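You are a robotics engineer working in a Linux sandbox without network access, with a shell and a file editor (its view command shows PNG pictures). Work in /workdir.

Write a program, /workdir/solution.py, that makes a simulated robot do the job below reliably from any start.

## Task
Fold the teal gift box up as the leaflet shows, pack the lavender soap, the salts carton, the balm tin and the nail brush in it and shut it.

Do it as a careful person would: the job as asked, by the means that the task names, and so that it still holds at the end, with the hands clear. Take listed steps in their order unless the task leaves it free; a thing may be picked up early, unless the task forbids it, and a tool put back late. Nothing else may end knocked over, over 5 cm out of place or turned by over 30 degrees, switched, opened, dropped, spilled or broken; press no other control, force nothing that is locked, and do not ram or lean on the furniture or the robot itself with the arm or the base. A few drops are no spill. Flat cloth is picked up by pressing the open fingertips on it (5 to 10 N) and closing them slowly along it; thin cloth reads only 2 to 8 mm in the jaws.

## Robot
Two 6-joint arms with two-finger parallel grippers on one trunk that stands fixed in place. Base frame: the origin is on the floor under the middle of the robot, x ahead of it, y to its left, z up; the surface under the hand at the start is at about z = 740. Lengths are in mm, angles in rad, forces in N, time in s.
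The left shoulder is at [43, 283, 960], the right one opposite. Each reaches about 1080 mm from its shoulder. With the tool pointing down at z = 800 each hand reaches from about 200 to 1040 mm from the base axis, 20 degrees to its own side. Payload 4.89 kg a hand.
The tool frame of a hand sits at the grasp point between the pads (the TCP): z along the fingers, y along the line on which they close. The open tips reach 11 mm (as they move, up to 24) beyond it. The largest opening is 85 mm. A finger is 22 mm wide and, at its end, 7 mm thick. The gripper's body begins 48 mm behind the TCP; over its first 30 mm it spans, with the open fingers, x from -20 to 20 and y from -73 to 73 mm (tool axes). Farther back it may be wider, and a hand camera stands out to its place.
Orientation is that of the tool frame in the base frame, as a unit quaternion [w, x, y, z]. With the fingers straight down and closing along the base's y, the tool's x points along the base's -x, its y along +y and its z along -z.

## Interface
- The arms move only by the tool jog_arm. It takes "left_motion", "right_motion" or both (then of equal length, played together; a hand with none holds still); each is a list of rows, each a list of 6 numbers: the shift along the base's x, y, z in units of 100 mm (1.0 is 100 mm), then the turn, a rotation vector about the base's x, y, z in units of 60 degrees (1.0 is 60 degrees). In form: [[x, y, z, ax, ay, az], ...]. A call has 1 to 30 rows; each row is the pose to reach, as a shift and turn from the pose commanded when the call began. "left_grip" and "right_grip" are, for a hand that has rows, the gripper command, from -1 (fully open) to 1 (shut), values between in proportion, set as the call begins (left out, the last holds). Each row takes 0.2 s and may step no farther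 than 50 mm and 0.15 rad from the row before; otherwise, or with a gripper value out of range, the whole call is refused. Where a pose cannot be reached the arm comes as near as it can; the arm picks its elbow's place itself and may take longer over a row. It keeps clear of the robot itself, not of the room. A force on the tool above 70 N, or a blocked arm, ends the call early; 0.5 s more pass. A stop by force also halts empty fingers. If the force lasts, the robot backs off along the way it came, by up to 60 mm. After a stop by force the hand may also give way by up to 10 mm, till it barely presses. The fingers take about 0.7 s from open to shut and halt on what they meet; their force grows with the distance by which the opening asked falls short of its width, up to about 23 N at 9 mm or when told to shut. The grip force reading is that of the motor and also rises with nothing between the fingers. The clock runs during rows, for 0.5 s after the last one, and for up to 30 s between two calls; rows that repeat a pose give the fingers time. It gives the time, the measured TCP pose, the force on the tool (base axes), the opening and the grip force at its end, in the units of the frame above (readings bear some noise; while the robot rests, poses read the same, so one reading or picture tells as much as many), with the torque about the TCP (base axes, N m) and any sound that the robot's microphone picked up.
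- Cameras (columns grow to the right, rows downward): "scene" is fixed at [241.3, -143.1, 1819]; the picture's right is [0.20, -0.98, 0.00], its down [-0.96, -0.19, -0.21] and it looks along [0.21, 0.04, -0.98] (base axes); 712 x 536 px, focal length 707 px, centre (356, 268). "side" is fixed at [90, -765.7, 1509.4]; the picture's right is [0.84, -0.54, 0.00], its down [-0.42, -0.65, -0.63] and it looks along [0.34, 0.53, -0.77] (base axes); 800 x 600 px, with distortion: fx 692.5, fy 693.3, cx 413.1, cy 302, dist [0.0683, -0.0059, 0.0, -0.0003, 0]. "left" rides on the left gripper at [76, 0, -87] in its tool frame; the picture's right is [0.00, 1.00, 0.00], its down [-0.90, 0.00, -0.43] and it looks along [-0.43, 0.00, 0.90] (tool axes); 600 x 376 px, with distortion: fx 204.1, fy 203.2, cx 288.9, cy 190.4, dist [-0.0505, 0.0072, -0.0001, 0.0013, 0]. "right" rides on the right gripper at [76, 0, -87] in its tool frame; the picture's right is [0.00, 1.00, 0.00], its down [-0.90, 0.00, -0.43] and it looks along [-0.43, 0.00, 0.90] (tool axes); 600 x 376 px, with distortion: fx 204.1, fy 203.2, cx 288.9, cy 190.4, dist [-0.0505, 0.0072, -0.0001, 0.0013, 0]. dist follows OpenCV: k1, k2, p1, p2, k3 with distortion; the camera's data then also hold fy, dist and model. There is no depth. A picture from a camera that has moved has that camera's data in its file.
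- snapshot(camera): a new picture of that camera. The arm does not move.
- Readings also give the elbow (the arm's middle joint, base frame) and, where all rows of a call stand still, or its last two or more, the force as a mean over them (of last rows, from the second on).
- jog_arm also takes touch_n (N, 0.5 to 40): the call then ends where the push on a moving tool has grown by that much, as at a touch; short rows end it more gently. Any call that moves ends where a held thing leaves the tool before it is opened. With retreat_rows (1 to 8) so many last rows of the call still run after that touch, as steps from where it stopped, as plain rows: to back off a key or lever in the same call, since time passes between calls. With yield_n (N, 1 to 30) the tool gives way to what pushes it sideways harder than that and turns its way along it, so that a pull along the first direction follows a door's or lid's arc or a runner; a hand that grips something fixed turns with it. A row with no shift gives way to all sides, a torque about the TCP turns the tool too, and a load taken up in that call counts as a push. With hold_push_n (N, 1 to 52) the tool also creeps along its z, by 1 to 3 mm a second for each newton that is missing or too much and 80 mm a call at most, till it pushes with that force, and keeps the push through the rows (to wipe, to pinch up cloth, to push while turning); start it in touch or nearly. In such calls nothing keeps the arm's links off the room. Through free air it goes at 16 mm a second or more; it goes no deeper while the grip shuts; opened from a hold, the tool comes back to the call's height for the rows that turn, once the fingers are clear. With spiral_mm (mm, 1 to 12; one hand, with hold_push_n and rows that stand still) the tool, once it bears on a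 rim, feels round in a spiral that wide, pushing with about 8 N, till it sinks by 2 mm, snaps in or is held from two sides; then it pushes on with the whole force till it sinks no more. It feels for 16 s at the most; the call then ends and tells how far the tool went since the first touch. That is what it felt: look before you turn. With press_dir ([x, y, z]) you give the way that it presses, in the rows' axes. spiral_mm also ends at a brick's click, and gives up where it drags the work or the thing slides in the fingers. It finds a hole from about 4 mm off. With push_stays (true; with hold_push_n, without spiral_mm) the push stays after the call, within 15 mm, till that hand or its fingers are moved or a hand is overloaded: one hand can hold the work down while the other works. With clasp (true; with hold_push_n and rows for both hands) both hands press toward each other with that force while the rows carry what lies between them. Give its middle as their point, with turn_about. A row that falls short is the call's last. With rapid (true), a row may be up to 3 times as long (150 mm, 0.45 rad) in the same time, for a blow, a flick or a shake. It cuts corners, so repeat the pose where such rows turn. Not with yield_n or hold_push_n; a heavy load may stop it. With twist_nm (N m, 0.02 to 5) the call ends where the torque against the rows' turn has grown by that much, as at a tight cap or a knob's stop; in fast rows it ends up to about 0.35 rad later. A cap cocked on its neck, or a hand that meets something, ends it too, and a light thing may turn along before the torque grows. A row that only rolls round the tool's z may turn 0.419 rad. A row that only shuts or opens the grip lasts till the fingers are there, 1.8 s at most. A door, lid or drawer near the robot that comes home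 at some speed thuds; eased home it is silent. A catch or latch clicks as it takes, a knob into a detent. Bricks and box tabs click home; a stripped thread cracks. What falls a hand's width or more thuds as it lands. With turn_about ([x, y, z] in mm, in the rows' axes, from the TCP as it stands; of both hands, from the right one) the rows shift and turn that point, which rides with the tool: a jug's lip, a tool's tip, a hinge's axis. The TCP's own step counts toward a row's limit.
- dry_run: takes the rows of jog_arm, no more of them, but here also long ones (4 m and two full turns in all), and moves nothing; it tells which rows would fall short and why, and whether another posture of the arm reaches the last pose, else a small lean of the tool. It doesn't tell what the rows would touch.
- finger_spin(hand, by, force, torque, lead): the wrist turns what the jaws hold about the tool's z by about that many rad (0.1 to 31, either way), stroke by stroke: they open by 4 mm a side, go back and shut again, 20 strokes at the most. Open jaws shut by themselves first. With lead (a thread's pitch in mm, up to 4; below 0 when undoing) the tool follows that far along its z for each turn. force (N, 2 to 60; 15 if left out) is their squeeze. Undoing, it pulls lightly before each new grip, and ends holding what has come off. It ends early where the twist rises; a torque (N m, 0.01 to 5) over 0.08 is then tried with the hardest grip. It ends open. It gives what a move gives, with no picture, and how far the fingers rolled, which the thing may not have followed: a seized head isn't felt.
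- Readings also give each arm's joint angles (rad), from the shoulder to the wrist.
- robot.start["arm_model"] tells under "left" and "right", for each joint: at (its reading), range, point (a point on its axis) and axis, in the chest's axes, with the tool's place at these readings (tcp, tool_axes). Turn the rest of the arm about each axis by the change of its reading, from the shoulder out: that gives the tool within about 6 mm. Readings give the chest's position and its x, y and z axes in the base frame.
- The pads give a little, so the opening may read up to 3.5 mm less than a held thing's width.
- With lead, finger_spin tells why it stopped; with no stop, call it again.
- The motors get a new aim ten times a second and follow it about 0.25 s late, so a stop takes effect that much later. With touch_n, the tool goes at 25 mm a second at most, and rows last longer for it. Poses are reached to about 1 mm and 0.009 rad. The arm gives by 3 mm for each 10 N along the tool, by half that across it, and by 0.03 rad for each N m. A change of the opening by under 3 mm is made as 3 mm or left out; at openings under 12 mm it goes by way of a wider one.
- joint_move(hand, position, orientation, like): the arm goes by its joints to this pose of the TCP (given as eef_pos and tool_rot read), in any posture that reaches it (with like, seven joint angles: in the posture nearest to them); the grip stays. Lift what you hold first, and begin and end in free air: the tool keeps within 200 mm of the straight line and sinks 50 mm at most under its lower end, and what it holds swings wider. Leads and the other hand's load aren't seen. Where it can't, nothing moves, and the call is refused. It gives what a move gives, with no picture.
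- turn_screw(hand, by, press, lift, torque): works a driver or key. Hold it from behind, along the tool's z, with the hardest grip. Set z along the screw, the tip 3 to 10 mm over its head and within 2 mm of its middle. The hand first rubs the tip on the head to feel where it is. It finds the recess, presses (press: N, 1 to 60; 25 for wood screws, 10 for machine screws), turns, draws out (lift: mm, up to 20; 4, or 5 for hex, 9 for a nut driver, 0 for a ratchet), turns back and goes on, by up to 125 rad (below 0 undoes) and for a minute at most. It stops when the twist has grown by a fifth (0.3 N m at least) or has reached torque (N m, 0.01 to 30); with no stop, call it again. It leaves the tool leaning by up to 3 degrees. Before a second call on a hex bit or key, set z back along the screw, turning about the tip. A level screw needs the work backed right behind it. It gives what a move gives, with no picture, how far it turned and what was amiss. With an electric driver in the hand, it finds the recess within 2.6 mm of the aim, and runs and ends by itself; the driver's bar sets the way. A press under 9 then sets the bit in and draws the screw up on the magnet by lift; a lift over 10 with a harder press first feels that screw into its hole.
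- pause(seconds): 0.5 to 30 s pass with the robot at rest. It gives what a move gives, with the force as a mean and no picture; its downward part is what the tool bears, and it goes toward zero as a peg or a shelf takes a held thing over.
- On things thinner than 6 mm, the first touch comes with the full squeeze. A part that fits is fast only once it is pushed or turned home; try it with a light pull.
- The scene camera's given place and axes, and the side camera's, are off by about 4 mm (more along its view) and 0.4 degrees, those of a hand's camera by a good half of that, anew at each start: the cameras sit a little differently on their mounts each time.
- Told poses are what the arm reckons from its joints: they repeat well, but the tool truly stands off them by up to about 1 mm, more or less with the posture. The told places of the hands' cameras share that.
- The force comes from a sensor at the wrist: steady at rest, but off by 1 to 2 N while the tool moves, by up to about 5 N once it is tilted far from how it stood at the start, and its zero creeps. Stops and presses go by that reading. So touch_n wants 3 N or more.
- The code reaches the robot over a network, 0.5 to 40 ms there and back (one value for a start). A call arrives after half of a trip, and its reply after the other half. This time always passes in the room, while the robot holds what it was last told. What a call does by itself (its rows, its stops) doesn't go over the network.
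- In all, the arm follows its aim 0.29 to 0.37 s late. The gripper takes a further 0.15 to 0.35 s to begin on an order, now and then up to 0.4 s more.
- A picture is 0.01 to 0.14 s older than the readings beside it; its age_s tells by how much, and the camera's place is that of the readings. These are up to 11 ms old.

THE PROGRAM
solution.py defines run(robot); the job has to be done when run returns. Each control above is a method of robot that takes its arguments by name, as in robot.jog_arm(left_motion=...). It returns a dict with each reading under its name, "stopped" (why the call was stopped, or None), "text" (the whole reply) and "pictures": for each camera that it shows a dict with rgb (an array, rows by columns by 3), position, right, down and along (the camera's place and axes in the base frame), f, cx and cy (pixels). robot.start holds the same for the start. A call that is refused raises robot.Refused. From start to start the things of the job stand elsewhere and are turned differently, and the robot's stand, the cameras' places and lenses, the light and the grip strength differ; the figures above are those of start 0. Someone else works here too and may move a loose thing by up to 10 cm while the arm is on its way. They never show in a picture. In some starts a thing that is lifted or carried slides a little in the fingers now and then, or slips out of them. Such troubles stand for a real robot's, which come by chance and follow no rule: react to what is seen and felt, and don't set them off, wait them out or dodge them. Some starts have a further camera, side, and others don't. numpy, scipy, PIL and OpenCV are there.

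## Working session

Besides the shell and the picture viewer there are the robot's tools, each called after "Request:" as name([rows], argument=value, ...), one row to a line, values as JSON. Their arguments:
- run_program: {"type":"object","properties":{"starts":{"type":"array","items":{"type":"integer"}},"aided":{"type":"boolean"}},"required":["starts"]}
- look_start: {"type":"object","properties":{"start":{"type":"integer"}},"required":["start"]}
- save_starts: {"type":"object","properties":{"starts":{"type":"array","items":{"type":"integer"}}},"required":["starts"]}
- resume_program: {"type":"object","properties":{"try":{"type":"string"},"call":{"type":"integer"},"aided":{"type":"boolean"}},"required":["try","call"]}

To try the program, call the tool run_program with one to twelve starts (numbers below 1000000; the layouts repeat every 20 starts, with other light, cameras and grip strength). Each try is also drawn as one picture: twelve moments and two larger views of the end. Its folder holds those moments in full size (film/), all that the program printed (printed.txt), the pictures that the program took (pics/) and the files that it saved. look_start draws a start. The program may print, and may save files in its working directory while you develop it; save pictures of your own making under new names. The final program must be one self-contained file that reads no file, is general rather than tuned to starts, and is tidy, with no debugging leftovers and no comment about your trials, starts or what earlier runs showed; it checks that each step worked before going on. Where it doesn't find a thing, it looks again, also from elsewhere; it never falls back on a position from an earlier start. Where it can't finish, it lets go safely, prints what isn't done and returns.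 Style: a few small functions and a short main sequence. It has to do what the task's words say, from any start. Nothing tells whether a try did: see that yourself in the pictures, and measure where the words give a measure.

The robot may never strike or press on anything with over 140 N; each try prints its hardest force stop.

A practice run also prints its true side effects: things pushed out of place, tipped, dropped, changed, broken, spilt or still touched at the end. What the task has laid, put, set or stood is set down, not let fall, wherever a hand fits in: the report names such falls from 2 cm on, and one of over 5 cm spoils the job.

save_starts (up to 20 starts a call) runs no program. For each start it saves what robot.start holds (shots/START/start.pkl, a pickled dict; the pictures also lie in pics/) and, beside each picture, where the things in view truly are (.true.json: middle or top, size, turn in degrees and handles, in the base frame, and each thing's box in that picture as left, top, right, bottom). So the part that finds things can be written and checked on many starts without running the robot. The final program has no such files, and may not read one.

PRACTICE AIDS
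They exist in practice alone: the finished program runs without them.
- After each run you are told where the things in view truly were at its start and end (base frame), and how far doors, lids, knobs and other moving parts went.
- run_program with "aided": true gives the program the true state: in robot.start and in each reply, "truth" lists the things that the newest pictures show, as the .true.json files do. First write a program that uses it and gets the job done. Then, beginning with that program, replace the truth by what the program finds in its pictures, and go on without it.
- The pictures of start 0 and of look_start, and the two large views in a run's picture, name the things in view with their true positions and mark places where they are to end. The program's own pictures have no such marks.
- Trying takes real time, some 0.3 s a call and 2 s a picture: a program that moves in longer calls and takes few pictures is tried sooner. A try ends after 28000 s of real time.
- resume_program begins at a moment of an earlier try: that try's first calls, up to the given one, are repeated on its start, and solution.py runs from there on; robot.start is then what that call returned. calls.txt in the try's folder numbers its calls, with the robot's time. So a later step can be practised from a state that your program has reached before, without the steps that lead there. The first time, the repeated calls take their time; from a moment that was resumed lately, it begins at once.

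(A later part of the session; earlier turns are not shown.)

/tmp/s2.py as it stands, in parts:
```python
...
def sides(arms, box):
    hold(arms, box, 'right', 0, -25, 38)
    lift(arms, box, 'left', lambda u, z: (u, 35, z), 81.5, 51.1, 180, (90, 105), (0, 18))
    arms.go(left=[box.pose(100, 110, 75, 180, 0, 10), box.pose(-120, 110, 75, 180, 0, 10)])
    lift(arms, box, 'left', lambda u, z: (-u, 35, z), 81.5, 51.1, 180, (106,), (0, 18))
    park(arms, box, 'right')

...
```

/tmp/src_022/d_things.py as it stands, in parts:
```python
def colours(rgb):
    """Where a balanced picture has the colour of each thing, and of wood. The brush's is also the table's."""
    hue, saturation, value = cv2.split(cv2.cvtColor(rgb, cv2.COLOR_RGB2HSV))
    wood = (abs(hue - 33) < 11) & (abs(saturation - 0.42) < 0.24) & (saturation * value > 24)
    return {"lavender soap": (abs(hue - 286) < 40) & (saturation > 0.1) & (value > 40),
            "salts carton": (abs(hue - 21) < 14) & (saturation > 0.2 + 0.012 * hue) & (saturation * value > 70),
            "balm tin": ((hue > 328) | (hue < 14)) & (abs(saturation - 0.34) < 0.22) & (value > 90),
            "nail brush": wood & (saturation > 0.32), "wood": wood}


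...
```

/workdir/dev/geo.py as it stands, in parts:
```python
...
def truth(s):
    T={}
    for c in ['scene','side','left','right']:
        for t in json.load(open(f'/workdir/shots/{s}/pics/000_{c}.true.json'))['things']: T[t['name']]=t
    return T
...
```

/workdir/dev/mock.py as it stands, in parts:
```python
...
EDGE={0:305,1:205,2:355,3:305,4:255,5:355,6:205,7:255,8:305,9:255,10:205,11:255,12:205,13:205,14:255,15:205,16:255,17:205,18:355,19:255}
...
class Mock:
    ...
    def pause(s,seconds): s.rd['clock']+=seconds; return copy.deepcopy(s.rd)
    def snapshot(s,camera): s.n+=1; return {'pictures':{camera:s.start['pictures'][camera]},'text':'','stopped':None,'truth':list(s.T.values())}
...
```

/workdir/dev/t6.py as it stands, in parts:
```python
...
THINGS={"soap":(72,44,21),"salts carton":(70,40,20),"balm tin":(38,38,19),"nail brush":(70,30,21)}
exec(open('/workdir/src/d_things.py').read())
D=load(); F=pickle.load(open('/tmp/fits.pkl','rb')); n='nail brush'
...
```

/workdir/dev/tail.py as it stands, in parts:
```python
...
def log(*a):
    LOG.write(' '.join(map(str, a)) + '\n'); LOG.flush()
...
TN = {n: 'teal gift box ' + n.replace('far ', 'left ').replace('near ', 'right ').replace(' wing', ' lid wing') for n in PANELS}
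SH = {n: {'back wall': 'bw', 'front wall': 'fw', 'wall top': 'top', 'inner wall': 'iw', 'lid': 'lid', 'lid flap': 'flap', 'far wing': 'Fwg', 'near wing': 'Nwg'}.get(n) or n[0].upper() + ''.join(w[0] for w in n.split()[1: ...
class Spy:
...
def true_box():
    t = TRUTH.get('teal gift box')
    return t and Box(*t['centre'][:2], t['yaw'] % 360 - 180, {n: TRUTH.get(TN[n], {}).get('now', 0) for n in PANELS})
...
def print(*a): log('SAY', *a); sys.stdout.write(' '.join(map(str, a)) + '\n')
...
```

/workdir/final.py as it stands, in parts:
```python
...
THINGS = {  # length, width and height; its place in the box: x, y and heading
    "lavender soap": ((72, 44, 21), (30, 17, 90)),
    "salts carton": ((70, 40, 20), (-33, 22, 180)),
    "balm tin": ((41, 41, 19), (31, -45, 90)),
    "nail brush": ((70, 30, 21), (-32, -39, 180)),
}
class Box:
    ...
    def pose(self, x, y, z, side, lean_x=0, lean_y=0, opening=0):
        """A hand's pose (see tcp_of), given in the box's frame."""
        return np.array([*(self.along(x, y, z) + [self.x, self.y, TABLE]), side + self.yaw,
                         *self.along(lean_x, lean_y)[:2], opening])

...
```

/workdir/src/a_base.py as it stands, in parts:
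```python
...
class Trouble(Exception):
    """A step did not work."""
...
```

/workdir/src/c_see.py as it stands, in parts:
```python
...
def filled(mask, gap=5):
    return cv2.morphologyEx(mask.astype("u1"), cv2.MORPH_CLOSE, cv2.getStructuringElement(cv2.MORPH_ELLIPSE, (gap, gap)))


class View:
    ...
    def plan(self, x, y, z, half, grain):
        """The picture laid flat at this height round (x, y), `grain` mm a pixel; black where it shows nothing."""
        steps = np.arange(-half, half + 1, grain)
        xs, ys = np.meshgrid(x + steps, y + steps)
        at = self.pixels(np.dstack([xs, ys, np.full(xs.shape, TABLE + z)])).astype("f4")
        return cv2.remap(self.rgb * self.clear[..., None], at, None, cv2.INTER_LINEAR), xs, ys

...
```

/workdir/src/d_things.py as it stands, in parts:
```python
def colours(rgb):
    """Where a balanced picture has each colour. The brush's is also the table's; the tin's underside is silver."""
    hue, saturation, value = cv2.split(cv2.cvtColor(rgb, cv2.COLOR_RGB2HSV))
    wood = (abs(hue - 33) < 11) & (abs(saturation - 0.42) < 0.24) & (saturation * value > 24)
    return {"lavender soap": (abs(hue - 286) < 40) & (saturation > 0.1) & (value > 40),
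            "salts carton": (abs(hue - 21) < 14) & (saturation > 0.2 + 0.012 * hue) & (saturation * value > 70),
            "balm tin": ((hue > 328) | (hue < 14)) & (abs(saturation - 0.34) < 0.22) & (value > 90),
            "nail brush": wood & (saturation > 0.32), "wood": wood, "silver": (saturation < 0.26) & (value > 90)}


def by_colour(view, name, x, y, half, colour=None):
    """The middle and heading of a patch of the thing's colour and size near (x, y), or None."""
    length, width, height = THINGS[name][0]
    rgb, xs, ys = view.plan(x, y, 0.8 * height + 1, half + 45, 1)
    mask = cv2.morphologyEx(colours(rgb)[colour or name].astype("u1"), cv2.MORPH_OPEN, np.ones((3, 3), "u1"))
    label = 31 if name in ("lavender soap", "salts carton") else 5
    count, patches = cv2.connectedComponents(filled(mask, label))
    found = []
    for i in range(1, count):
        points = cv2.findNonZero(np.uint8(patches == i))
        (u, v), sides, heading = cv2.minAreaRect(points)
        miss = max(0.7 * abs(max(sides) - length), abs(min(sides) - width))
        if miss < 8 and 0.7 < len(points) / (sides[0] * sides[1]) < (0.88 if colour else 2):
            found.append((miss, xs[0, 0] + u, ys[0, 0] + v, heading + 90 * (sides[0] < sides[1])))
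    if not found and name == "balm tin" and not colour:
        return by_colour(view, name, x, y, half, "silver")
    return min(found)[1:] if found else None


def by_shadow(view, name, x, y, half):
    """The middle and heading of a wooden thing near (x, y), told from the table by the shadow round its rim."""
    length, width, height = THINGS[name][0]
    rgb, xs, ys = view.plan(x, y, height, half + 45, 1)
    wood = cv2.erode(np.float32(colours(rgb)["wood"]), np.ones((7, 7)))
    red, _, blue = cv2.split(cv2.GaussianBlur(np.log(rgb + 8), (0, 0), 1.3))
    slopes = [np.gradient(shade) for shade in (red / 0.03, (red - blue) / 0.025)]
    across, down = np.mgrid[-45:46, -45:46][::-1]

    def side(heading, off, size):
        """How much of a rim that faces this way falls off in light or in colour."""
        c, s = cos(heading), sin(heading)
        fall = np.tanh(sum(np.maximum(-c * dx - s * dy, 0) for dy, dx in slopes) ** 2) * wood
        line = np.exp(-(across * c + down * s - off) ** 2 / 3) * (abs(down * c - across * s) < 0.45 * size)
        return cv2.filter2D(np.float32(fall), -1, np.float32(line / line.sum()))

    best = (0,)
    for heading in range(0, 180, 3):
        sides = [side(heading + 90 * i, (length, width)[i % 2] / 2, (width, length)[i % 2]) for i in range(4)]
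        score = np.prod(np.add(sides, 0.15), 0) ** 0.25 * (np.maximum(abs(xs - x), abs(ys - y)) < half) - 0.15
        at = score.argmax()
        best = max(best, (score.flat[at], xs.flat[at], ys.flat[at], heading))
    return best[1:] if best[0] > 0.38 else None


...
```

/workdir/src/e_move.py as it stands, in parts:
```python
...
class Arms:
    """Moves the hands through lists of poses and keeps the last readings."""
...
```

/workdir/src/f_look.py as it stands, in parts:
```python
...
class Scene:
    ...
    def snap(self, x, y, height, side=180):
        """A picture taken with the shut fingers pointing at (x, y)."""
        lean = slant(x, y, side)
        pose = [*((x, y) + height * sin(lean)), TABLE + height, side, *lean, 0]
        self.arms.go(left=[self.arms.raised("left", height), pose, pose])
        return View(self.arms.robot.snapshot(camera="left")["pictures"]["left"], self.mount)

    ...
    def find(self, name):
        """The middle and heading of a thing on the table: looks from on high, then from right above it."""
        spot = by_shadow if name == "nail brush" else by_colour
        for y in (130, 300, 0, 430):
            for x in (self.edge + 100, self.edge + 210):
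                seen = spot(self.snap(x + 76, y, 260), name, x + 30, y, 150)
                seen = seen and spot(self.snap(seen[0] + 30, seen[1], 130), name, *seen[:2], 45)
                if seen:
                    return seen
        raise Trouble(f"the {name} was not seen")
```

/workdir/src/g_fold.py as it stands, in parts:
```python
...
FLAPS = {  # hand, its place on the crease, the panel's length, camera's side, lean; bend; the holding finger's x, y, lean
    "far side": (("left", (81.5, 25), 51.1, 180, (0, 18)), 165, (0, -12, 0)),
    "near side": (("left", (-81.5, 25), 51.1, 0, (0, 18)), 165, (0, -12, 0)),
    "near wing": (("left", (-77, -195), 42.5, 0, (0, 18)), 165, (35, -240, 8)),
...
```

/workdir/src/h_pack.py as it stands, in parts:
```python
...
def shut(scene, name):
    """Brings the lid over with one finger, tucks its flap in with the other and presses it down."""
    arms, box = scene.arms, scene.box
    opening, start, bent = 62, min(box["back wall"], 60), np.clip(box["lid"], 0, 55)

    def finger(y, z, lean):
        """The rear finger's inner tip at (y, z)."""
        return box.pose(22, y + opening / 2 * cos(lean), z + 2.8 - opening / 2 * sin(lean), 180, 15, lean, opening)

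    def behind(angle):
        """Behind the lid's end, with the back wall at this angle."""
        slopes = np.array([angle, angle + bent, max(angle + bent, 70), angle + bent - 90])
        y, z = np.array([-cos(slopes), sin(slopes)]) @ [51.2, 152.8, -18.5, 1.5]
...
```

View /workdir/v/m.png

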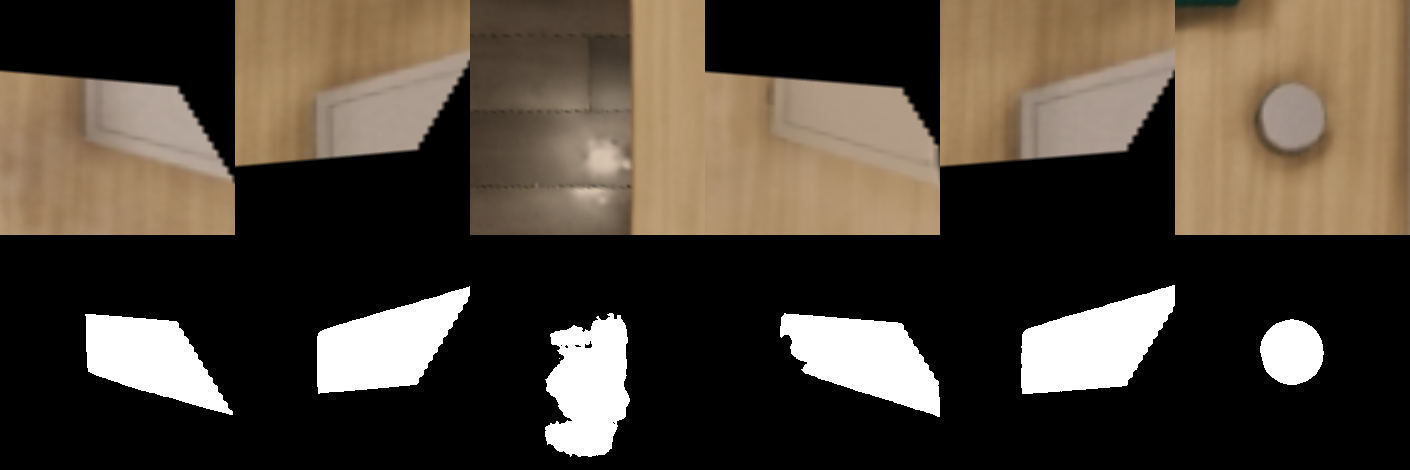

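```bash
cd /workdir; export OMP_NUM_THREADS=1; python3 - <<'E'
def sub(f,a,b):
    s=open(f).read(); assert s.count(a)==1,(f,a,s.count(a)); open(f,'w').write(s.replace(a,b))
s=open('src/d_things.py').read()
a=s.index('def by_colour'); b=s.index('def by_shadow')
s=s[:a]+'''def patches(mask, gap):
    """The pixels of each patch of a mask, with specks left out and gaps this wide filled."""
    mask = cv2.morphologyEx(mask.astype("u1"), cv2.MORPH_OPEN, np.ones((3, 3), "u1"))
    count, numbers = cv2.connectedComponents(filled(mask, gap))
    return [cv2.findNonZero(np.uint8(numbers == i)) for i in range(1, count)]


def by_colour(view, name, x, y, half):
    """The middle and heading of a patch of the thing's colour and size near (x, y), or None."""
    length, width, height = THINGS[name][0]
    rgb, xs, ys = view.plan(x, y, 0.8 * height + 1, half + 45, 1)
    masks, label = colours(rgb), 31 if name in ("lavender soap", "salts carton") else 5
    candidates, found = patches(masks[name], label), []
    if name == "balm tin":  # upside down, it is a silver disc
        candidates += [p for p in patches(masks["silver"], 5) if len(p) > 2.7 * cv2.minEnclosingCircle(p)[1] ** 2]
    for points in candidates:
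        (u, v), sides, heading = cv2.minAreaRect(points)
        miss = max(0.7 * abs(max(sides) - length), abs(min(sides) - width))
        if miss < 8 and len(points) > 0.7 * sides[0] * sides[1]:
            found.append((miss, xs[0, 0] + u, ys[0, 0] + v, heading + 90 * (sides[0] < sides[1])))
    return min(found)[1:] if found else None


'''+s[b:]
open('src/d_things.py','w').write(s)
sub('src/d_things.py','''The brush's is also the table's; the tin's underside is silver."""''','''The brush's is also the table's."""''')
sub('src/f_look.py','''                seen = seen and spot(self.snap(seen[0] + 30, seen[1], 130), name, *seen[:2], 45)
                if seen:
                    return seen
''','''                if seen and self.edge < seen[0] < self.edge + 330:
                    seen = spot(self.snap(seen[0] + 30, seen[1], 130), name, *seen[:2], 45)
                    if seen:
                        return seen
''')
sub('src/h_pack.py','''    opening, start, bent = 62, min(box["back wall"], 60), np.clip(box["lid"], 0, 55)
''','''    opening, slope = 62, box["back wall"] + box["lid"]
    bent = np.clip(0.8 * (slope - 37), 0, 55)  # after a first go, the lid's own crease stays bent
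    start = min(slope - bent, 60)
''')
E
for n in 022 021; do timeout 280 python3 dev/t11.py $n | cut -c1-300; done; python3 - <<'E'
import sys; sys.path.insert(0,'/workdir/dev')
from geo import truth
from mock import EDGE
import numpy as np
o=[]
for n in range(20):
    T=truth(n); o+=[(round(T[k]['centre'][0]-EDGE[n]),round(T[k]['centre'][1])) for k in ('lavender soap','salts carton','balm tin','nail brush') if k in T]
o=np.array(o); print(o.min(0),o.max(0))
E
```

```text
start10 {'soap': 18, 'rton': 18, ' tin': 17} {'soap': 1.7, 'rton': 4.6, ' tin': 2.1} []
start11 {'soap': 22, ' tin': 23, 'rton': 22} {'soap': 2.5, ' tin': 2.7, 'rton': 2.0} ['340_left.json salts carton e2 a16']
start13 {'soap': 26, 'rton': 26, ' tin': 21} {'soap': 2.7, 'rton': 7.8, ' tin': 2.4} ['361_left.json salts carton e8 a4', '376_left.json salts carton e8 a4']
start14 {' tin': 24, 'rton': 24, 'soap': 22} {' tin': 3.0, 'rton': 2.5, 'soap': 5.0} ['335_left.json lavender soap e5 a1']
start16 {'rton': 15, ' tin': 25, 'soap': 20} {'rton': 5.2, ' tin': 4.2, 'soap': 7.2} ['335_left.json lavender soap e1 a8', '348_left.json lavender soap e2 a8', '411_left.json lavender soap e7 a0', '434_left.json lavender soap e7 a0', '434_left.json salts carton e5 a3', '457_left.json lavender soap e
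start18 {'rton': 6, ' tin': 7, 'soap': 6} {'rton': 1.8, ' tin': 1.7, 'soap': 1.6} []
start19 {'soap': 19, ' tin': 20, 'rton': 8} {'soap': 6.9, ' tin': 2.9, 'rton': 1.1} ['425_left.json lavender soap e7 a9', '448_left.json lavender soap e7 a10', '457_left.json lavender soap e7 a9']
_start4 {'rton': 10, ' tin': 19, 'soap': 17} {'rton': 2.6, ' tin': 3.1, 'soap': 9.0} ['377_left.json lavender soap e9 a2']
start49 {'soap': 7, 'rton': 5, ' tin': 4} {'soap': 5.0, 'rton': 2.7, ' tin': 2.2} []
_start5 {' tin': 18, 'soap': 19, 'rton': 13} {' tin': 3.4, 'soap': 7.3, 'rton': 19.9} ['201_left.json lavender soap e7 a0', '209_left.json lavender soap e7 a1', '233_left.json salts carton e20 a57', '316_left.json lavender soap e6 a1', '404_left.json lavender soap e5 a6', '406_left.json lavender soa
start55 {'rton': 7, ' tin': 6, 'soap': 6} {'rton': 2.6, ' tin': 1.9, 'soap': 2.0} []
_start6 {'soap': 18, ' tin': 25, 'rton': 11} {'soap': 6.1, ' tin': 3.5, 'rton': 4.4} ['403_left.json salts carton e1 a7', '448_left.json salts carton e3 a7', '460_left.json lavender soap e5 a1', '464_left.json lavender soap e6 a7', '471_left.json lavender soap e6 a7', '474_left.json lavender soap e6
start12 {' tin': 7, 'rton': 8, 'soap': 6} {' tin': 2.7, 'rton': 3.4, 'soap': 2.0} []
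_start3 {'soap': 18, ' tin': 20, 'rton': 20} {'soap': 4.8, ' tin': 5.2, 'rton': 1.7} ['319_left.json balm tin e5 a0']
start40 {' tin': 7, 'soap': 6, 'rton': 6} {' tin': 2.4, 'soap': 2.4, 'rton': 2.4} []
start41 {'soap': 6, ' tin': 8, 'rton': 5} {'soap': 2.8, ' tin': 2.0, 'rton': 1.7} []
start42 {'rton': 7, ' tin': 6, 'soap': 5} {'rton': 1.4, ' tin': 2.3, 'soap': 1.5} []
start47 {'soap': 28, ' tin': 26, 'rton': 25} {'soap': 2.4, ' tin': 2.7, 'rton': 3.3} []
start49 {'soap': 7, 'rton': 5, ' tin': 4} {'soap': 5.4, 'rton': 2.4, ' tin': 1.9} ['005_left.json lavender soap e5 a0']
start55 {'rton': 9, ' tin': 6, 'soap': 7} {'rton': 2.1, ' tin': 2.5, 'soap': 3.0} []
start57 {'soap': 7, 'rton': 7, ' tin': 8} {'soap': 2.2, 'rton': 1.9, ' tin': 3.3} []
_start8 {'soap': 24, ' tin': 25, 'rton': 23} {'soap': 2.4, ' tin': 3.0, 'rton': 2.4} []
[36 38] [308 381]
```

```bash
cd /workdir; sed -i 's/self.edge + 330:/self.edge + 400:/' src/f_look.py; cat > dev/x2.py <<'E'

# experiment: a forced failure of the first shut, or the salts left against the front wall
_go2, _run2 = Arms.go, run
def go(self, step=40, touch=None, jolts=3, **paths):
    if G['mode'] == 1 and touch == 7 and not G.get('forced'):
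        G['forced'] = 1; raise Trouble('forced')
    if G['mode'] == 2 and self.carrying and step == 15 and 32 < self.pose['left'][6] < 34.5 and not G.get('forced'):
        G['forced'] = 1; b = G['scene'].box
        _go2(self, left=[b.pose(0, 20, 90, 180, 0, 0, 34), b.pose(0, 126, 90, 90, 0, 0, 34), b.pose(0, 126, 30, 90, 0, 0, 34)]); raise Trouble('forced')
    return _go2(self, step, touch, jolts, **paths)
Arms.go = go
def run(robot):
    G['mode'] = int(robot.start['left_eef_pos'][0] * 10) % 3; log('MODE', G['mode'])
    _run2(robot)
    if 'MOCK' in globals(): return
    sp = Spy(robot); o = 'WATCH'
    for dt in (0.5, 30):
        sp.pause(seconds=dt); sp.snapshot(camera='left'); t = true_box()
        o += " | " + ' '.join(f"{SH[n]}={t[n]:.1f}" for n in ('back wall', 'lid', 'lid flap') if TN[n] in FRESH)
    log(o)
E
./build.sh dev/x2.py; cat dev/mocktail.py; WARN=22 timeout 500 python3 dev/mock.py 0,10,7,2 2>&1 | cut -c1-150
```

```text
class View:
    def __init__(s,*a): s.picture=None
    def remount(s,m): pass
def table_edge(v): return MOCK.edge+4.5
def _mm(self,view,box,panels,far):
    if self.box is None: return true_box()
    return box[0]
Scene.match=_mm
def fit(views,box,d,mount=None): return box,mount,1
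PACKED=set()
def by_colour(view,name,x,y,half):
    t=TRUTH[name]
    if half==55: return None
    return (*t['centre'][:2],t['yaw']) if max(abs(t['centre'][0]-x),abs(t['centre'][1]-y))<half else None
by_shadow=by_colour
def packed(scene,name): return True
def _width(self,hand):
    f=sys._getframe(1); n=f.f_code.co_name
    return 9 if n=='lock_front' else (f.f_locals['least']+f.f_locals['most'])/2 if n=='check_grip' else self.reading[hand+'_width']
Arms.width=_width
_force=Arms.force
def _f(self,hand):
    f=sys._getframe(1); n=f.f_code.co_name
    if n=='load': return f.f_locals['self'].box.along(*f.f_locals['self'].way)*f.f_back.f_locals['newtons']+f.f_locals['unloaded']
    if n=='press' and 'wanted' in f.f_locals: return f.f_locals['wanted']
    self.clicks=2
    return _force(self,hand)
Arms.force=_f
The far side is not done yet: the finger slipped over its edge.
The far side is not done yet: the finger slipped over its edge.
The far side is not done yet: the finger slipped over its edge.
The far side is not done yet: the finger slipped over its edge.
The far side is not done yet: the finger slipped over its edge.
The far side is not done yet: the finger slipped over its edge.
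Stopped: the far side did not work out. Not done: far side, near side, far back ear, far front ear, near front ear, near back ear, front wall, inner w
--- start 0 edge 305 calls 121 time 223.9
  far side prise:587 #23 l-boat 13 w3
  far side prise:587 #23 l-gift 11 finger
  far side fold_flap:627 #28 arms 20 body/body
The far side is not done yet: the finger slipped over its edge.
The far side is not done yet: the finger slipped over its edge.
The far side is not done yet: the finger slipped over its edge.
The far side is not done yet: the finger slipped over its edge.
The far side is not done yet: the finger slipped over its edge.
The far side is not done yet: the finger slipped over its edge.
Stopped: the far side did not work out. Not done: far side, near side, far back ear, far front ear, near front ear, near back ear, front wall, inner w
--- start 10 edge 205 calls 121 time 222.5
  far side prise:587 #57 l-boat 13 w3
  far side prise:587 #57 l-gift 11 finger
  far side fold_flap:627 #79 arms 20 body/body
The far side is not done yet: the finger slipped over its edge.
The far side is not done yet: the finger slipped over its edge.
The far side is not done yet: the finger slipped over its edge.
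The far side is not done yet: the finger slipped over its edge.
The far side is not done yet: the finger slipped over its edge.
The far side is not done yet: the finger slipped over its edge.
Stopped: the far side did not work out. Not done: far side, near side, far back ear, far front ear, near front ear, near back ear, front wall, inner w
--- start 7 edge 255 calls 121 time 223.3
  far side prise:587 #108 l-boat 13 w3
  far side prise:587 #91 l-gift 11 finger
  far side fold_flap:627 #113 arms 20 body/body
The far side is not done yet: the finger slipped over its edge.
The far side is not done yet: the finger slipped over its edge.
The far side is not done yet: the finger slipped over its edge.
The far side is not done yet: the finger slipped over its edge.
The far side is not done yet: the finger slipped over its edge.
The far side is not done yet: the finger slipped over its edge.
Stopped: the far side did not work out. Not done: far side, near side, far back ear, far front ear, near front ear, near back ear, front wall, inner w
--- start 2 edge 355 calls 121 time 226.1
  far side prise:587 #108 l-boat 13 w3
  far side prise:587 #108 l-gift 11 finger
  far side fold_flap:627 #113 arms 20 body/body
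```

```bash
cd /workdir; sed -i 's/(81.5, 25), 51.1, 180, (0, 18)), 165, (0, -12, 0)/(81.5, 28), 51.1, 180, (0, 18)), 165, (0, -15, 0)/; s/(-81.5, 25), 51.1, 0, (0, 18)), 165, (0, -12, 0)/(-81.5, 28), 51.1, 0, (0, 18)), 165, (0, -15, 0)/' src/g_fold.py; sed -i "s/^    self.clicks=2/    if n=='fold_flap': return np.ones(3)*f.f_lineno*9\n    self.clicks=2/" dev/mocktail.py; ./build.sh dev/x2.py; WARN=22 timeout 550 python3 dev/mock.py 0,10,7,2 2>&1 | cut -c1-130
```

```text
The lid is not done yet: forced.
The box is folded, packed and shut.
--- start 0 edge 305 calls 282 time 577.8
  far side prise:587 #23 l-boat 13 w3
  far side prise:587 #23 l-gift 11 finger
  lid let_go:412 #262 arms 19 body/cam
The box is folded, packed and shut.
--- start 10 edge 205 calls 276 time 562.0
  far side prise:587 #23 l-boat 13 w3
  far side prise:587 #23 l-gift 11 finger
  near front ear press:515 #79 r-boat 21 body
  near back ear press:515 #90 r-boat 21 body
The salts carton is not done yet: forced.
The box is folded, packed and shut.
--- start 7 edge 255 calls 302 time 603.7
  far side prise:587 #23 l-boat 13 w3
  far side prise:587 #23 l-gift 11 finger
  lavender soap pack:770 #210 l-boat 8 body
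  lavender soap pack:770 #210 l-gift 15 finger
The lid is not done yet: forced.
The box is folded, packed and shut.
--- start 2 edge 355 calls 286 time 585.8
  far side prise:587 #23 l-boat 13 w3
  far side prise:587 #23 l-gift 11 finger
  lavender soap pack:770 #203 l-boat 16 body
  lid let_go:412 #266 arms 19 body/cam
```

Request:
run_program(starts=[3,13,14,5,6,16,55,10,61,62,67,69], aided=true)

```text
start 3: the program ran to its end; ended at 778 s after 327 calls; force stops 0; side effects: none; picture: runs/023_start3/film.png
truly, at the start (base frame, mm): teal gift box middle [439.0, -42.0, 741.0], turned -167.0 degrees; lavender soap middle [397.0, 198.0, 750.0], turned 50.0 degrees; teal gift box inside top [440.0, -44.0, 743.0], turned -167.0 degrees; salts carton middle [599.0, 185.0, 750.0], turned 7.0 degrees; balm tin middle [499.0, 371.0, 749.0], turned -45.0 degrees; nail brush middle [492.0, 247.0, 750.0], turned -42.0 degrees; teal gift box left back ear middle [568.0, -121.0, 741.0], turned to 0.0 degrees (shut 90.0, open 0.0); teal gift box left side middle [544.0, -17.0, 741.0], turned to -0.0 degrees (shut 90.0, open 0.0); teal gift box left lid wing middle [582.0, -227.0, 741.0], turned to 0.0 degrees (shut 90.0, open 0.0); gift box leaflet middle [760.0, 133.0, 873.0], turned -93.0 degrees; teal gift box back wall middle [464.0, -147.0, 741.0], turned to -0.0 degrees (shut 90.0, open 0.0); teal gift box left front ear middle [519.0, 87.0, 741.0], turned to -0.0 degrees (shut 90.0, open 0.0); boat leaflet middle [751.0, -340.0, 873.0], turned 90.0 degrees; teal gift box lid middle [488.0, -246.0, 741.0], turned to 0.0 degrees (shut 90.0, open 0.0); teal gift box front wall middle [414.0, 62.0, 741.0], turned to -0.0 degrees (shut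 90.0, open 0.0); teal gift box lid flap middle [510.0, -341.0, 741.0], turned to 0.0 degrees (shut 90.0, open 0.0)
truly, at the end (base frame, mm): teal gift box middle [472.0, -128.0, 741.0], turned 179.0 degrees; lavender soap middle [502.0, -110.0, 753.0], turned -91.0 degrees; teal gift box inside top [472.0, -130.0, 743.0], turned 179.0 degrees; salts carton middle [440.0, -104.0, 753.0], turned -1.0 degrees; balm tin middle [502.0, -172.0, 753.0], turned -136.0 degrees; nail brush middle [440.0, -165.0, 753.0], turned -1.0 degrees; teal gift box lid middle [472.0, -136.0, 793.0], turned to 92.1 degrees (shut 90.0, open 0.0); teal gift box left lid wing middle [548.0, -133.0, 773.0], turned to 94.2 degrees (shut 90.0, open 0.0); teal gift box left back ear middle [524.0, -208.0, 767.0], turned to 89.4 degrees (shut 90.0, open 0.0); teal gift box back wall middle [471.0, -211.0, 767.0], turned to 87.5 degrees (shut 90.0, open 0.0); teal gift box left side middle [554.0, -130.0, 767.0], turned to 89.6 degrees (shut 90.0, open 0.0); teal gift box wall top middle [474.0, -50.0, 793.0], turned to 82.4 degrees (shut 90.0, open 0.0); teal gift box right back ear middle [418.0, -206.0, 767.0], turned to 89.4 degrees (shut 90.0, open 0.0); teal gift box right lid wing middle [396.0, -131.0, 773.0], turned to 91.8 degrees (shut 90.0, open 0.0); teal gift box lid flap middle [474.0, -58.0, 773.0], turned to 87.6 degrees (shut 90.0, open 0.0); teal gift box left front ear middle [526.0, -51.0, 767.0], turned to 89.6 degrees (shut 90.0, open 0.0)
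truly, parts that move: teal gift box left back ear turns from 90 (shut) to 0 (open) degrees: 0 at the start, -50.4 to 154.2 on the way, 89.4 at the end; teal gift box left side turns from 90 (shut) to 0 (open) degrees: -0 at the start, -0 to 152.5 on the way, 89.6 at the end; teal gift box left lid wing turns from 90 (shut) to 0 (open) degrees: 0 at the start, 0 to 162 on the way, 94.2 at the end; teal gift box back wall turns from 90 (shut) to 0 (open) degrees: -0 at the start, -2.2 to 87.5 on the way, 87.5 at the end; teal gift box left front ear turns from 90 (shut) to 0 (open) degrees: -0 at the start, -50.5 to 153.7 on the way, 89.6 at the end; teal gift box lid turns from 90 (shut) to 0 (open) degrees: 0 at the start, -0.8 to 92.3 on the way, 92.1 at the end; teal gift box front wall turns from 90 (shut) to 0 (open) degrees: -0 at the start, -0 to 90.5 on the way, 89.5 at the end; teal gift box lid flap turns from 90 (shut) to 0 (open) degrees: 0 at the start, 0 to 140 on the way, 87.6 at the end
The box is folded, packed and shut.

start 13: the program ran to its end; ended at 781 s after 341 calls; force stops 0; side effects: none; picture: runs/023_start13/film.png
truly, at the start (base frame, mm): teal gift box middle [391.0, -23.0, 741.0], turned -175.0 degrees; lavender soap middle [476.0, 197.0, 750.0], turned -134.0 degrees; teal gift box inside top [391.0, -24.0, 743.0], turned -175.0 degrees; salts carton middle [462.0, 302.0, 750.0], turned -86.0 degrees; balm tin middle [390.0, 239.0, 749.0], turned -56.0 degrees; nail brush middle [277.0, 216.0, 750.0], turned -21.0 degrees; gift box leaflet middle [662.0, 115.0, 873.0], turned -90.0 degrees; teal gift box left side middle [498.0, -12.0, 741.0], turned to -0.0 degrees (shut 90.0, open 0.0); teal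 gift box left back ear middle [508.0, -119.0, 741.0], turned to 0.0 degrees (shut 90.0, open 0.0); teal gift box left front ear middle [487.0, 95.0, 741.0], turned to -0.0 degrees (shut 90.0, open 0.0); teal gift box back wall middle [401.0, -129.0, 741.0], turned to -0.0 degrees (shut 90.0, open 0.0); teal gift box left lid wing middle [507.0, -225.0, 741.0], turned to 0.0 degrees (shut 90.0, open 0.0); teal gift box front wall middle [381.0, 84.0, 741.0], turned to -0.0 degrees (shut 90.0, open 0.0); teal gift box lid middle [411.0, -231.0, 741.0], turned to 0.0 degrees (shut 90.0, open 0.0); teal gift box wall top middle [378.0, 113.0, 741.0], turned to -0.0 degrees (shut 90.0, open 0.0); boat leaflet middle [651.0, -340.0, 873.0], turned 90.0 degrees
truly, at the end (base frame, mm): teal gift box middle [375.0, -131.0, 741.0], turned 179.0 degrees; lavender soap middle [404.0, -114.0, 753.0], turned 89.0 degrees; teal gift box inside top [375.0, -132.0, 743.0], turned 179.0 degrees; salts carton middle [342.0, -109.0, 753.0], turned -1.0 degrees; balm tin middle [404.0, -175.0, 753.0], turned -147.0 degrees; nail brush middle [341.0, -170.0, 753.0], turned -1.0 degrees; teal gift box lid middle [374.0, -138.0, 792.0], turned to 92.5 degrees (shut 90.0, open 0.0); teal gift box left lid wing middle [451.0, -136.0, 773.0], turned to 92.3 degrees (shut 90.0, open 0.0); teal gift box left back ear middle [426.0, -210.0, 767.0], turned to 89.5 degrees (shut 90.0, open 0.0); teal gift box back wall middle [373.0, -213.0, 767.0], turned to 87.5 degrees (shut 90.0, open 0.0); teal gift box left side middle [456.0, -132.0, 767.0], turned to 89.8 degrees (shut 90.0, open 0.0); teal gift box wall top middle [376.0, -52.0, 793.0], turned to 81.9 degrees (shut 90.0, open 0.0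); teal gift box right back ear middle [320.0, -208.0, 767.0], turned to 89.4 degrees (shut 90.0, open 0.0); teal gift box right lid wing middle [299.0, -133.0, 773.0], turned to 93.6 degrees (shut 90.0, open 0.0); teal gift box lid flap middle [376.0, -61.0, 771.0], turned to 87.2 degrees (shut 90.0, open 0.0); teal gift box left front ear middle [428.0, -53.0, 767.0], turned to 89.6 degrees (shut 90.0, open 0.0)
truly, parts that move: teal gift box left side turns from 90 (shut) to 0 (open) degrees: -0 at the start, -0 to 154.8 on the way, 89.8 at the end; teal gift box left back ear turns from 90 (shut) to 0 (open) degrees: 0 at the start, -58.4 to 153.8 on the way, 89.5 at the end; teal gift box left front ear turns from 90 (shut) to 0 (open) degrees: -0 at the start, -58.4 to 154.2 on the way, 89.6 at the end; teal gift box back wall turns from 90 (shut) to 0 (open) degrees: -0 at the start, -1.3 to 87.5 on the way, 87.5 at the end; teal gift box left lid wing turns from 90 (shut) to 0 (open) degrees: 0 at the start, 0 to 157.7 on the way, 92.3 at the end; teal gift box front wall turns from 90 (shut) to 0 (open) degrees: -0 at the start, -0 to 90.5 on the way, 89.5 at the end; teal gift box lid turns from 90 (shut) to 0 (open) degrees: 0 at the start, -0.4 to 92.6 on the way, 92.5 at the end; teal gift box wall top turns from 90 (shut) to 0 (open) degrees: -0 at the start, -0.1 to 98.2 on the way, 81.9 at the end
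The box is folded, packed and shut.

start 14: the program ran to its end; ended at 817 s after 356 calls; force stops 0; side effects: none; picture: runs/023_start14/film.png
truly, at the start (base frame, mm): teal gift box middle [404.0, -120.0, 741.0], turned -170.0 degrees; lavender soap middle [519.0, 376.0, 750.0], turned 165.0 degrees; teal gift box inside top [404.0, -122.0, 743.0], turned -170.0 degrees; salts carton middle [519.0, 217.0, 750.0], turned 150.0 degrees; balm tin middle [329.0, 146.0, 749.0], turned 128.0 degrees; nail brush middle [412.0, 331.0, 750.0], turned 102.0 degrees; teal gift box left side middle [509.0, -101.0, 741.0], turned to -0.0 degrees (shut 90.0, open 0.0); gift box leaflet middle [701.0, 170.0, 873.0], turned -90.0 degrees; teal gift box left back ear middle [528.0, -207.0, 741.0], turned to 0.0 degrees (shut 90.0, open 0.0); teal gift box left front ear middle [490.0, 4.0, 741.0], turned to -0.0 degrees (shut 90.0, open 0.0); teal gift box back wall middle [423.0, -226.0, 741.0], turned to -0.0 degrees (shut 90.0, open 0.0); teal gift box front wall middle [385.0, -15.0, 741.0], turned to -0.0 degrees (shut 90.0, open 0.0); boat leaflet middle [701.0, -340.0, 873.0], turned 90.0 degrees; teal gift box left lid wing middle [537.0, -312.0, 741.0], turned to 0.0 degrees (shut 90.0, open 0.0); teal gift box wall top middle [380.0, 14.0, 741.0], turned to -0.0 degrees (shut 90.0, open 0.0); teal gift box inner wall middle [375.0, 42.0, 741.0], turned to -0.0 degrees (shut 90.0, open 0.0)
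truly, at the end (base frame, mm): teal gift box middle [426.0, -127.0, 741.0], turned 179.0 degrees; lavender soap middle [455.0, -111.0, 753.0], turned 89.0 degrees; teal gift box inside top [426.0, -128.0, 743.0], turned 179.0 degrees; salts carton middle [392.0, -104.0, 753.0], turned 180.0 degrees; balm tin middle [455.0, -173.0, 753.0], turned 37.0 degrees; nail brush middle [394.0, -165.0, 753.0], turned 179.0 degrees; teal gift box lid middle [426.0, -134.0, 792.0], turned to 92.7 degrees (shut 90.0, open 0.0); teal gift box left back ear middle [478.0, -206.0, 767.0], turned to 89.5 degrees (shut 90.0, open 0.0); teal gift box left lid wing middle [502.0, -132.0, 772.0], turned to 93.4 degrees (shut 90.0, open 0.0); teal gift box back wall middle [425.0, -209.0, 767.0], turned to 87.5 degrees (shut 90.0, open 0.0); teal gift box left side middle [508.0, -128.0, 767.0], turned to 90.1 degrees (shut 90.0, open 0.0); teal gift box wall top middle [428.0, -48.0, 793.0], turned to 83.0 degrees (shut 90.0, open 0.0); teal gift box right back ear middle [372.0, -204.0, 767.0], turned to 89.4 degrees (shut 90.0, open 0.0); teal gift box right lid wing middle [350.0, -129.0, 772.0], turned to 92.7 degrees (shut 90.0, open 0.0); teal gift box lid flap middle [428.0, -57.0, 771.0], turned to 87.0 degrees (shut 90.0, open 0.0); teal gift box inner wall middle [428.0, -52.0, 768.0], turned to 96.1 degrees (shut 90.0, open 0.0)
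truly, parts that move: teal gift box left side turns from 90 (shut) to 0 (open) degrees: -0 at the start, -0 to 155.6 on the way, 90.1 at the end; teal gift box left back ear turns from 90 (shut) to 0 (open) degrees: 0 at the start, -61 to 153.7 on the way, 89.5 at the end; teal gift box left front ear turns from 90 (shut) to 0 (open) degrees: -0 at the start, -61 to 153 on the way, 89.6 at the end; teal gift box back wall turns from 90 (shut) to 0 (open) degrees: -0 at the start, -1.2 to 87.5 on the way, 87.5 at the end; teal gift box front wall turns from 90 (shut) to 0 (open) degrees: -0 at the start, -0 to 90.5 on the way, 89.5 at the end; teal gift box left lid wing turns from 90 (shut) to 0 (open) degrees: 0 at the start, 0 to 159.8 on the way, 93.4 at the end; teal gift box wall top turns from 90 (shut) to 0 (open) degrees: -0 at the start, -0.1 to 98.3 on the way, 83 at the end; teal gift box inner wall turns from 90 (shut) to 0 (open) degrees: -0 at the start, -0.6 to 109.9 on the way, 96.1 at the end
The salts carton is not done yet: forced.
The salts carton is not done yet: it lay too close to the box.
The box is folded, packed and shut.

start 5: the program ran to its end; ended at 799 s after 344 calls; force stops 0; side effects: none; picture: runs/023_start5/film.png
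truly, at the start (base frame, mm): teal gift box middle [526.0, -197.0, 741.0], turned -170.0 degrees; lavender soap middle [622.0, 38.0, 750.0], turned -101.0 degrees; teal gift box inside top [526.0, -199.0, 743.0], turned -170.0 degrees; salts carton middle [510.0, 58.0, 750.0], turned 57.0 degrees; balm tin middle [464.0, 150.0, 749.0], turned -43.0 degrees; nail brush middle [601.0, 198.0, 750.0], turned 112.0 degrees; boat leaflet middle [801.0, -490.0, 873.0], turned 90.0 degrees; teal gift box left lid wing middle [659.0, -389.0, 741.0], turned to 0.0 degrees (shut 90.0, open 0.0); teal gift box left back ear middle [650.0, -283.0, 741.0], turned to 0.0 degrees (shut 90.0, open 0.0); teal gift box lid middle [563.0, -403.0, 741.0], turned to 0.0 degrees (shut 90.0, open 0.0); teal gift box lid flap middle [580.0, -499.0, 741.0], turned to 0.0 degrees (shut 90.0, open 0.0); teal gift box back wall middle [545.0, -303.0, 741.0], turned to -0.0 degrees (shut 90.0, open 0.0); teal gift box left side middle [631.0, -178.0, 741.0], turned to -0.0 degrees (shut 90.0, open 0.0); teal gift box right lid wing middle [468.0, -424.0, 741.0], turned to 0.0 degrees (shut 90.0, open 0.0); teal gift box inner wall middle [496.0, -35.0, 741.0], turned to -0.0 degrees (shut 90.0, open 0.0); gift box leaflet middle [815.0, -43.0, 873.0], turned -89.0 degrees
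truly, at the end (base frame, mm): teal gift box middle [521.0, -126.0, 741.0], turned 179.0 degrees; lavender soap middle [551.0, -108.0, 753.0], turned -91.0 degrees; teal gift box inside top [521.0, -128.0, 743.0], turned 179.0 degrees; salts carton middle [488.0, -104.0, 753.0], turned -1.0 degrees; balm tin middle [550.0, -171.0, 753.0], turned -134.0 degrees; nail brush middle [486.0, -164.0, 753.0], turned 179.0 degrees; teal gift box lid middle [521.0, -133.0, 791.0], turned to 93.4 degrees (shut 90.0, open 0.0); teal gift box left back ear middle [572.0, -206.0, 767.0], turned to 89.4 degrees (shut 90.0, open 0.0); teal gift box left lid wing middle [597.0, -132.0, 771.0], turned to 92.2 degrees (shut 90.0, open 0.0); teal gift box back wall middle [519.0, -209.0, 767.0], turned to 87.6 degrees (shut 90.0, open 0.0); teal gift box left side middle [602.0, -128.0, 767.0], turned to 89.6 degrees (shut 90.0, open 0.0); teal gift box wall top middle [522.0, -48.0, 793.0], turned to 81.9 degrees (shut 90.0, open 0.0); teal gift box right back ear middle [466.0, -203.0, 767.0], turned to 89.4 degrees (shut 90.0, open 0.0); teal gift box right lid wing middle [445.0, -128.0, 771.0], turned to 92.7 degrees (shut 90.0, open 0.0); teal gift box lid flap middle [522.0, -56.0, 769.0], turned to 86.4 degrees (shut 90.0, open 0.0); teal gift box left front ear middle [575.0, -49.0, 767.0], turned to 89.6 degrees (shut 90.0, open 0.0)
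truly, parts that move: teal gift box left lid wing turns from 90 (shut) to 0 (open) degrees: 0 at the start, 0 to 160.3 on the way, 92.2 at the end; teal gift box left back ear turns from 90 (shut) to 0 (open) degrees: 0 at the start, -51 to 153.1 on the way, 89.4 at the end; teal gift box lid turns from 90 (shut) to 0 (open) degrees: 0 at the start, -0.4 to 93.4 on the way, 93.4 at the end; teal gift box lid flap turns from 90 (shut) to 0 (open) degrees: 0 at the start, 0 to 136 on the way, 86.4 at the end; teal gift box back wall turns from 90 (shut) to 0 (open) degrees: -0 at the start, -1.3 to 87.6 on the way, 87.6 at the end; teal gift box left side turns from 90 (shut) to 0 (open) degrees: -0 at the start, -0 to 152.7 on the way, 89.6 at the end; teal gift box right lid wing turns from 90 (shut) to 0 (open) degrees: 0 at the start, 0 to 159.9 on the way, 92.7 at the end; teal gift box inner wall turns from 90 (shut) to 0 (open) degrees: -0 at the start, -0.7 to 110.5 on the way, 97.2 at the end
The lid is not done yet: forced.
The box is folded, packed and shut.

start 6: the program ran to its end; ended at 830 s after 359 calls; force stops 0; side effects: none; picture: runs/023_start6/film.png
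truly, at the start (base frame, mm): teal gift box middle [344.0, -129.0, 741.0], turned -174.0 degrees; lavender soap middle [470.0, 149.0, 750.0], turned -114.0 degrees; teal gift box inside top [344.0, -131.0, 743.0], turned -174.0 degrees; salts carton middle [404.0, 342.0, 750.0], turned -17.0 degrees; balm tin middle [459.0, 232.0, 749.0], turned 69.0 degrees; nail brush middle [509.0, 357.0, 750.0], turned 27.0 degrees; boat leaflet middle [651.0, -340.0, 873.0], turned 90.0 degrees; gift box leaflet middle [670.0, 116.0, 873.0], turned -91.0 degrees; boat hull middle [855.0, -120.0, 764.0], turned 90.0 degrees; teal gift box left back ear middle [461.0, -225.0, 741.0], turned to 0.0 degrees (shut 90.0, open 0.0); teal gift box left side middle [451.0, -118.0, 741.0], turned to -0.0 degrees (shut 90.0, open 0.0); teal gift box left front ear middle [440.0, -11.0, 741.0], turned to -0.0 degrees (shut 90.0, open 0.0); teal gift box left lid wing middle [462.0, -331.0, 741.0], turned to 0.0 degrees (shut 90.0, open 0.0); main deck middle [815.0, -405.0, 748.0], turned 90.0 degrees; teal gift box back wall middle [355.0, -236.0, 741.0], turned to -0.0 degrees (shut 90.0, open 0.0); paddle wheel middle [975.0, -100.0, 764.0], turned 90.0 degrees
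truly, at the end (base frame, mm): teal gift box middle [375.0, -131.0, 741.0], turned 179.0 degrees; lavender soap middle [405.0, -115.0, 753.0], turned 89.0 degrees; teal gift box inside top [375.0, -133.0, 743.0], turned 179.0 degrees; salts carton middle [341.0, -108.0, 753.0], turned -1.0 degrees; balm tin middle [405.0, -175.0, 753.0], turned -22.0 degrees; nail brush middle [342.0, -169.0, 753.0], turned -1.0 degrees; teal gift box lid middle [375.0, -138.0, 792.0], turned to 92.4 degrees (shut 90.0, open 0.0); teal gift box left lid wing middle [451.0, -136.0, 773.0], turned to 92.8 degrees (shut 90.0, open 0.0); teal gift box left back ear middle [427.0, -210.0, 767.0], turned to 89.5 degrees (shut 90.0, open 0.0); teal gift box back wall middle [374.0, -214.0, 767.0], turned to 87.5 degrees (shut 90.0, open 0.0); teal gift box left side middle [457.0, -132.0, 767.0], turned to 89.8 degrees (shut 90.0, open 0.0); teal gift box wall top middle [377.0, -52.0, 793.0], turned to 82.1 degrees (shut 90.0, open 0.0); teal gift box right back ear middle [321.0, -208.0, 767.0], turned to 89.4 degrees (shut 90.0, open 0.0); teal gift box right lid wing middle [299.0, -133.0, 773.0], turned to 92.5 degrees (shut 90.0, open 0.0); teal gift box lid flap middle [377.0, -61.0, 772.0], turned to 87.3 degrees (shut 90.0, open 0.0); teal gift box left front ear middle [429.0, -53.0, 767.0], turned to 89.6 degrees (shut 90.0, open 0.0)
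truly, parts that move: teal gift box left back ear turns from 90 (shut) to 0 (open) degrees: 0 at the start, -56.4 to 153.9 on the way, 89.5 at the end; teal gift box left side turns from 90 (shut) to 0 (open) degrees: -0 at the start, -0 to 154.2 on the way, 89.8 at the end; teal gift box left front ear turns from 90 (shut) to 0 (open) degrees: -0 at the start, -56.5 to 153.5 on the way, 89.6 at the end; teal gift box left lid wing turns from 90 (shut) to 0 (open) degrees: 0 at the start, 0 to 158.7 on the way, 92.8 at the end; teal gift box back wall turns from 90 (shut) to 0 (open) degrees: -0 at the start, -1.3 to 87.5 on the way, 87.5 at the end; teal gift box inner wall turns from 90 (shut) to 0 (open) degrees: -0 at the start, -1.2 to 110.3 on the way, 97 at the end; teal gift box wall top turns from 90 (shut) to 0 (open) degrees: -0 at the start, -0.1 to 98.2 on the way, 82.1 at the end; teal gift box front wall turns from 90 (shut) to 0 (open) degrees: -0 at the start, -0 to 90.5 on the way, 89.5 at the end
The salts carton is not done yet: stopped in row 19 (left hand): the held thing left the tool; the commanded pose is now the measured one.
The box is folded, packed and shut.

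start 16: the program ran to its end; ended at 840 s after 361 calls; force stops 0; side effects: none; picture: runs/023_start16/film.png
truly, at the start (base frame, mm): teal gift box middle [378.0, -41.0, 741.0], turned -175.0 degrees; lavender soap middle [327.0, 318.0, 750.0], turned 83.0 degrees; teal gift box inside top [378.0, -42.0, 743.0], turned -175.0 degrees; salts carton middle [468.0, 180.0, 750.0], turned -2.0 degrees; balm tin middle [385.0, 217.0, 749.0], turned 23.0 degrees; nail brush middle [296.0, 178.0, 750.0], turned 107.0 degrees; teal gift box left side middle [485.0, -32.0, 741.0], turned to -0.0 degrees (shut 90.0, open 0.0); teal gift box left back ear middle [494.0, -138.0, 741.0], turned to 0.0 degrees (shut 90.0, open 0.0); gift box leaflet middle [681.0, 190.0, 873.0], turned -82.0 degrees; teal gift box left front ear middle [476.0, 76.0, 741.0], turned to -0.0 degrees (shut 90.0, open 0.0); teal gift box back wall middle [388.0, -148.0, 741.0], turned to -0.0 degrees (shut 90.0, open 0.0); teal gift box left lid wing middle [493.0, -244.0, 741.0], turned to 0.0 degrees (shut 90.0, open 0.0); teal gift box front wall middle [369.0, 66.0, 741.0], turned to -0.0 degrees (shut 90.0, open 0.0); teal gift box wall top middle [367.0, 95.0, 741.0], turned to -0.0 degrees (shut 90.0, open 0.0); boat leaflet middle [701.0, -340.0, 873.0], turned 90.0 degrees; teal gift box lid middle [396.0, -249.0, 741.0], turned to 0.0 degrees (shut 90.0, open 0.0)
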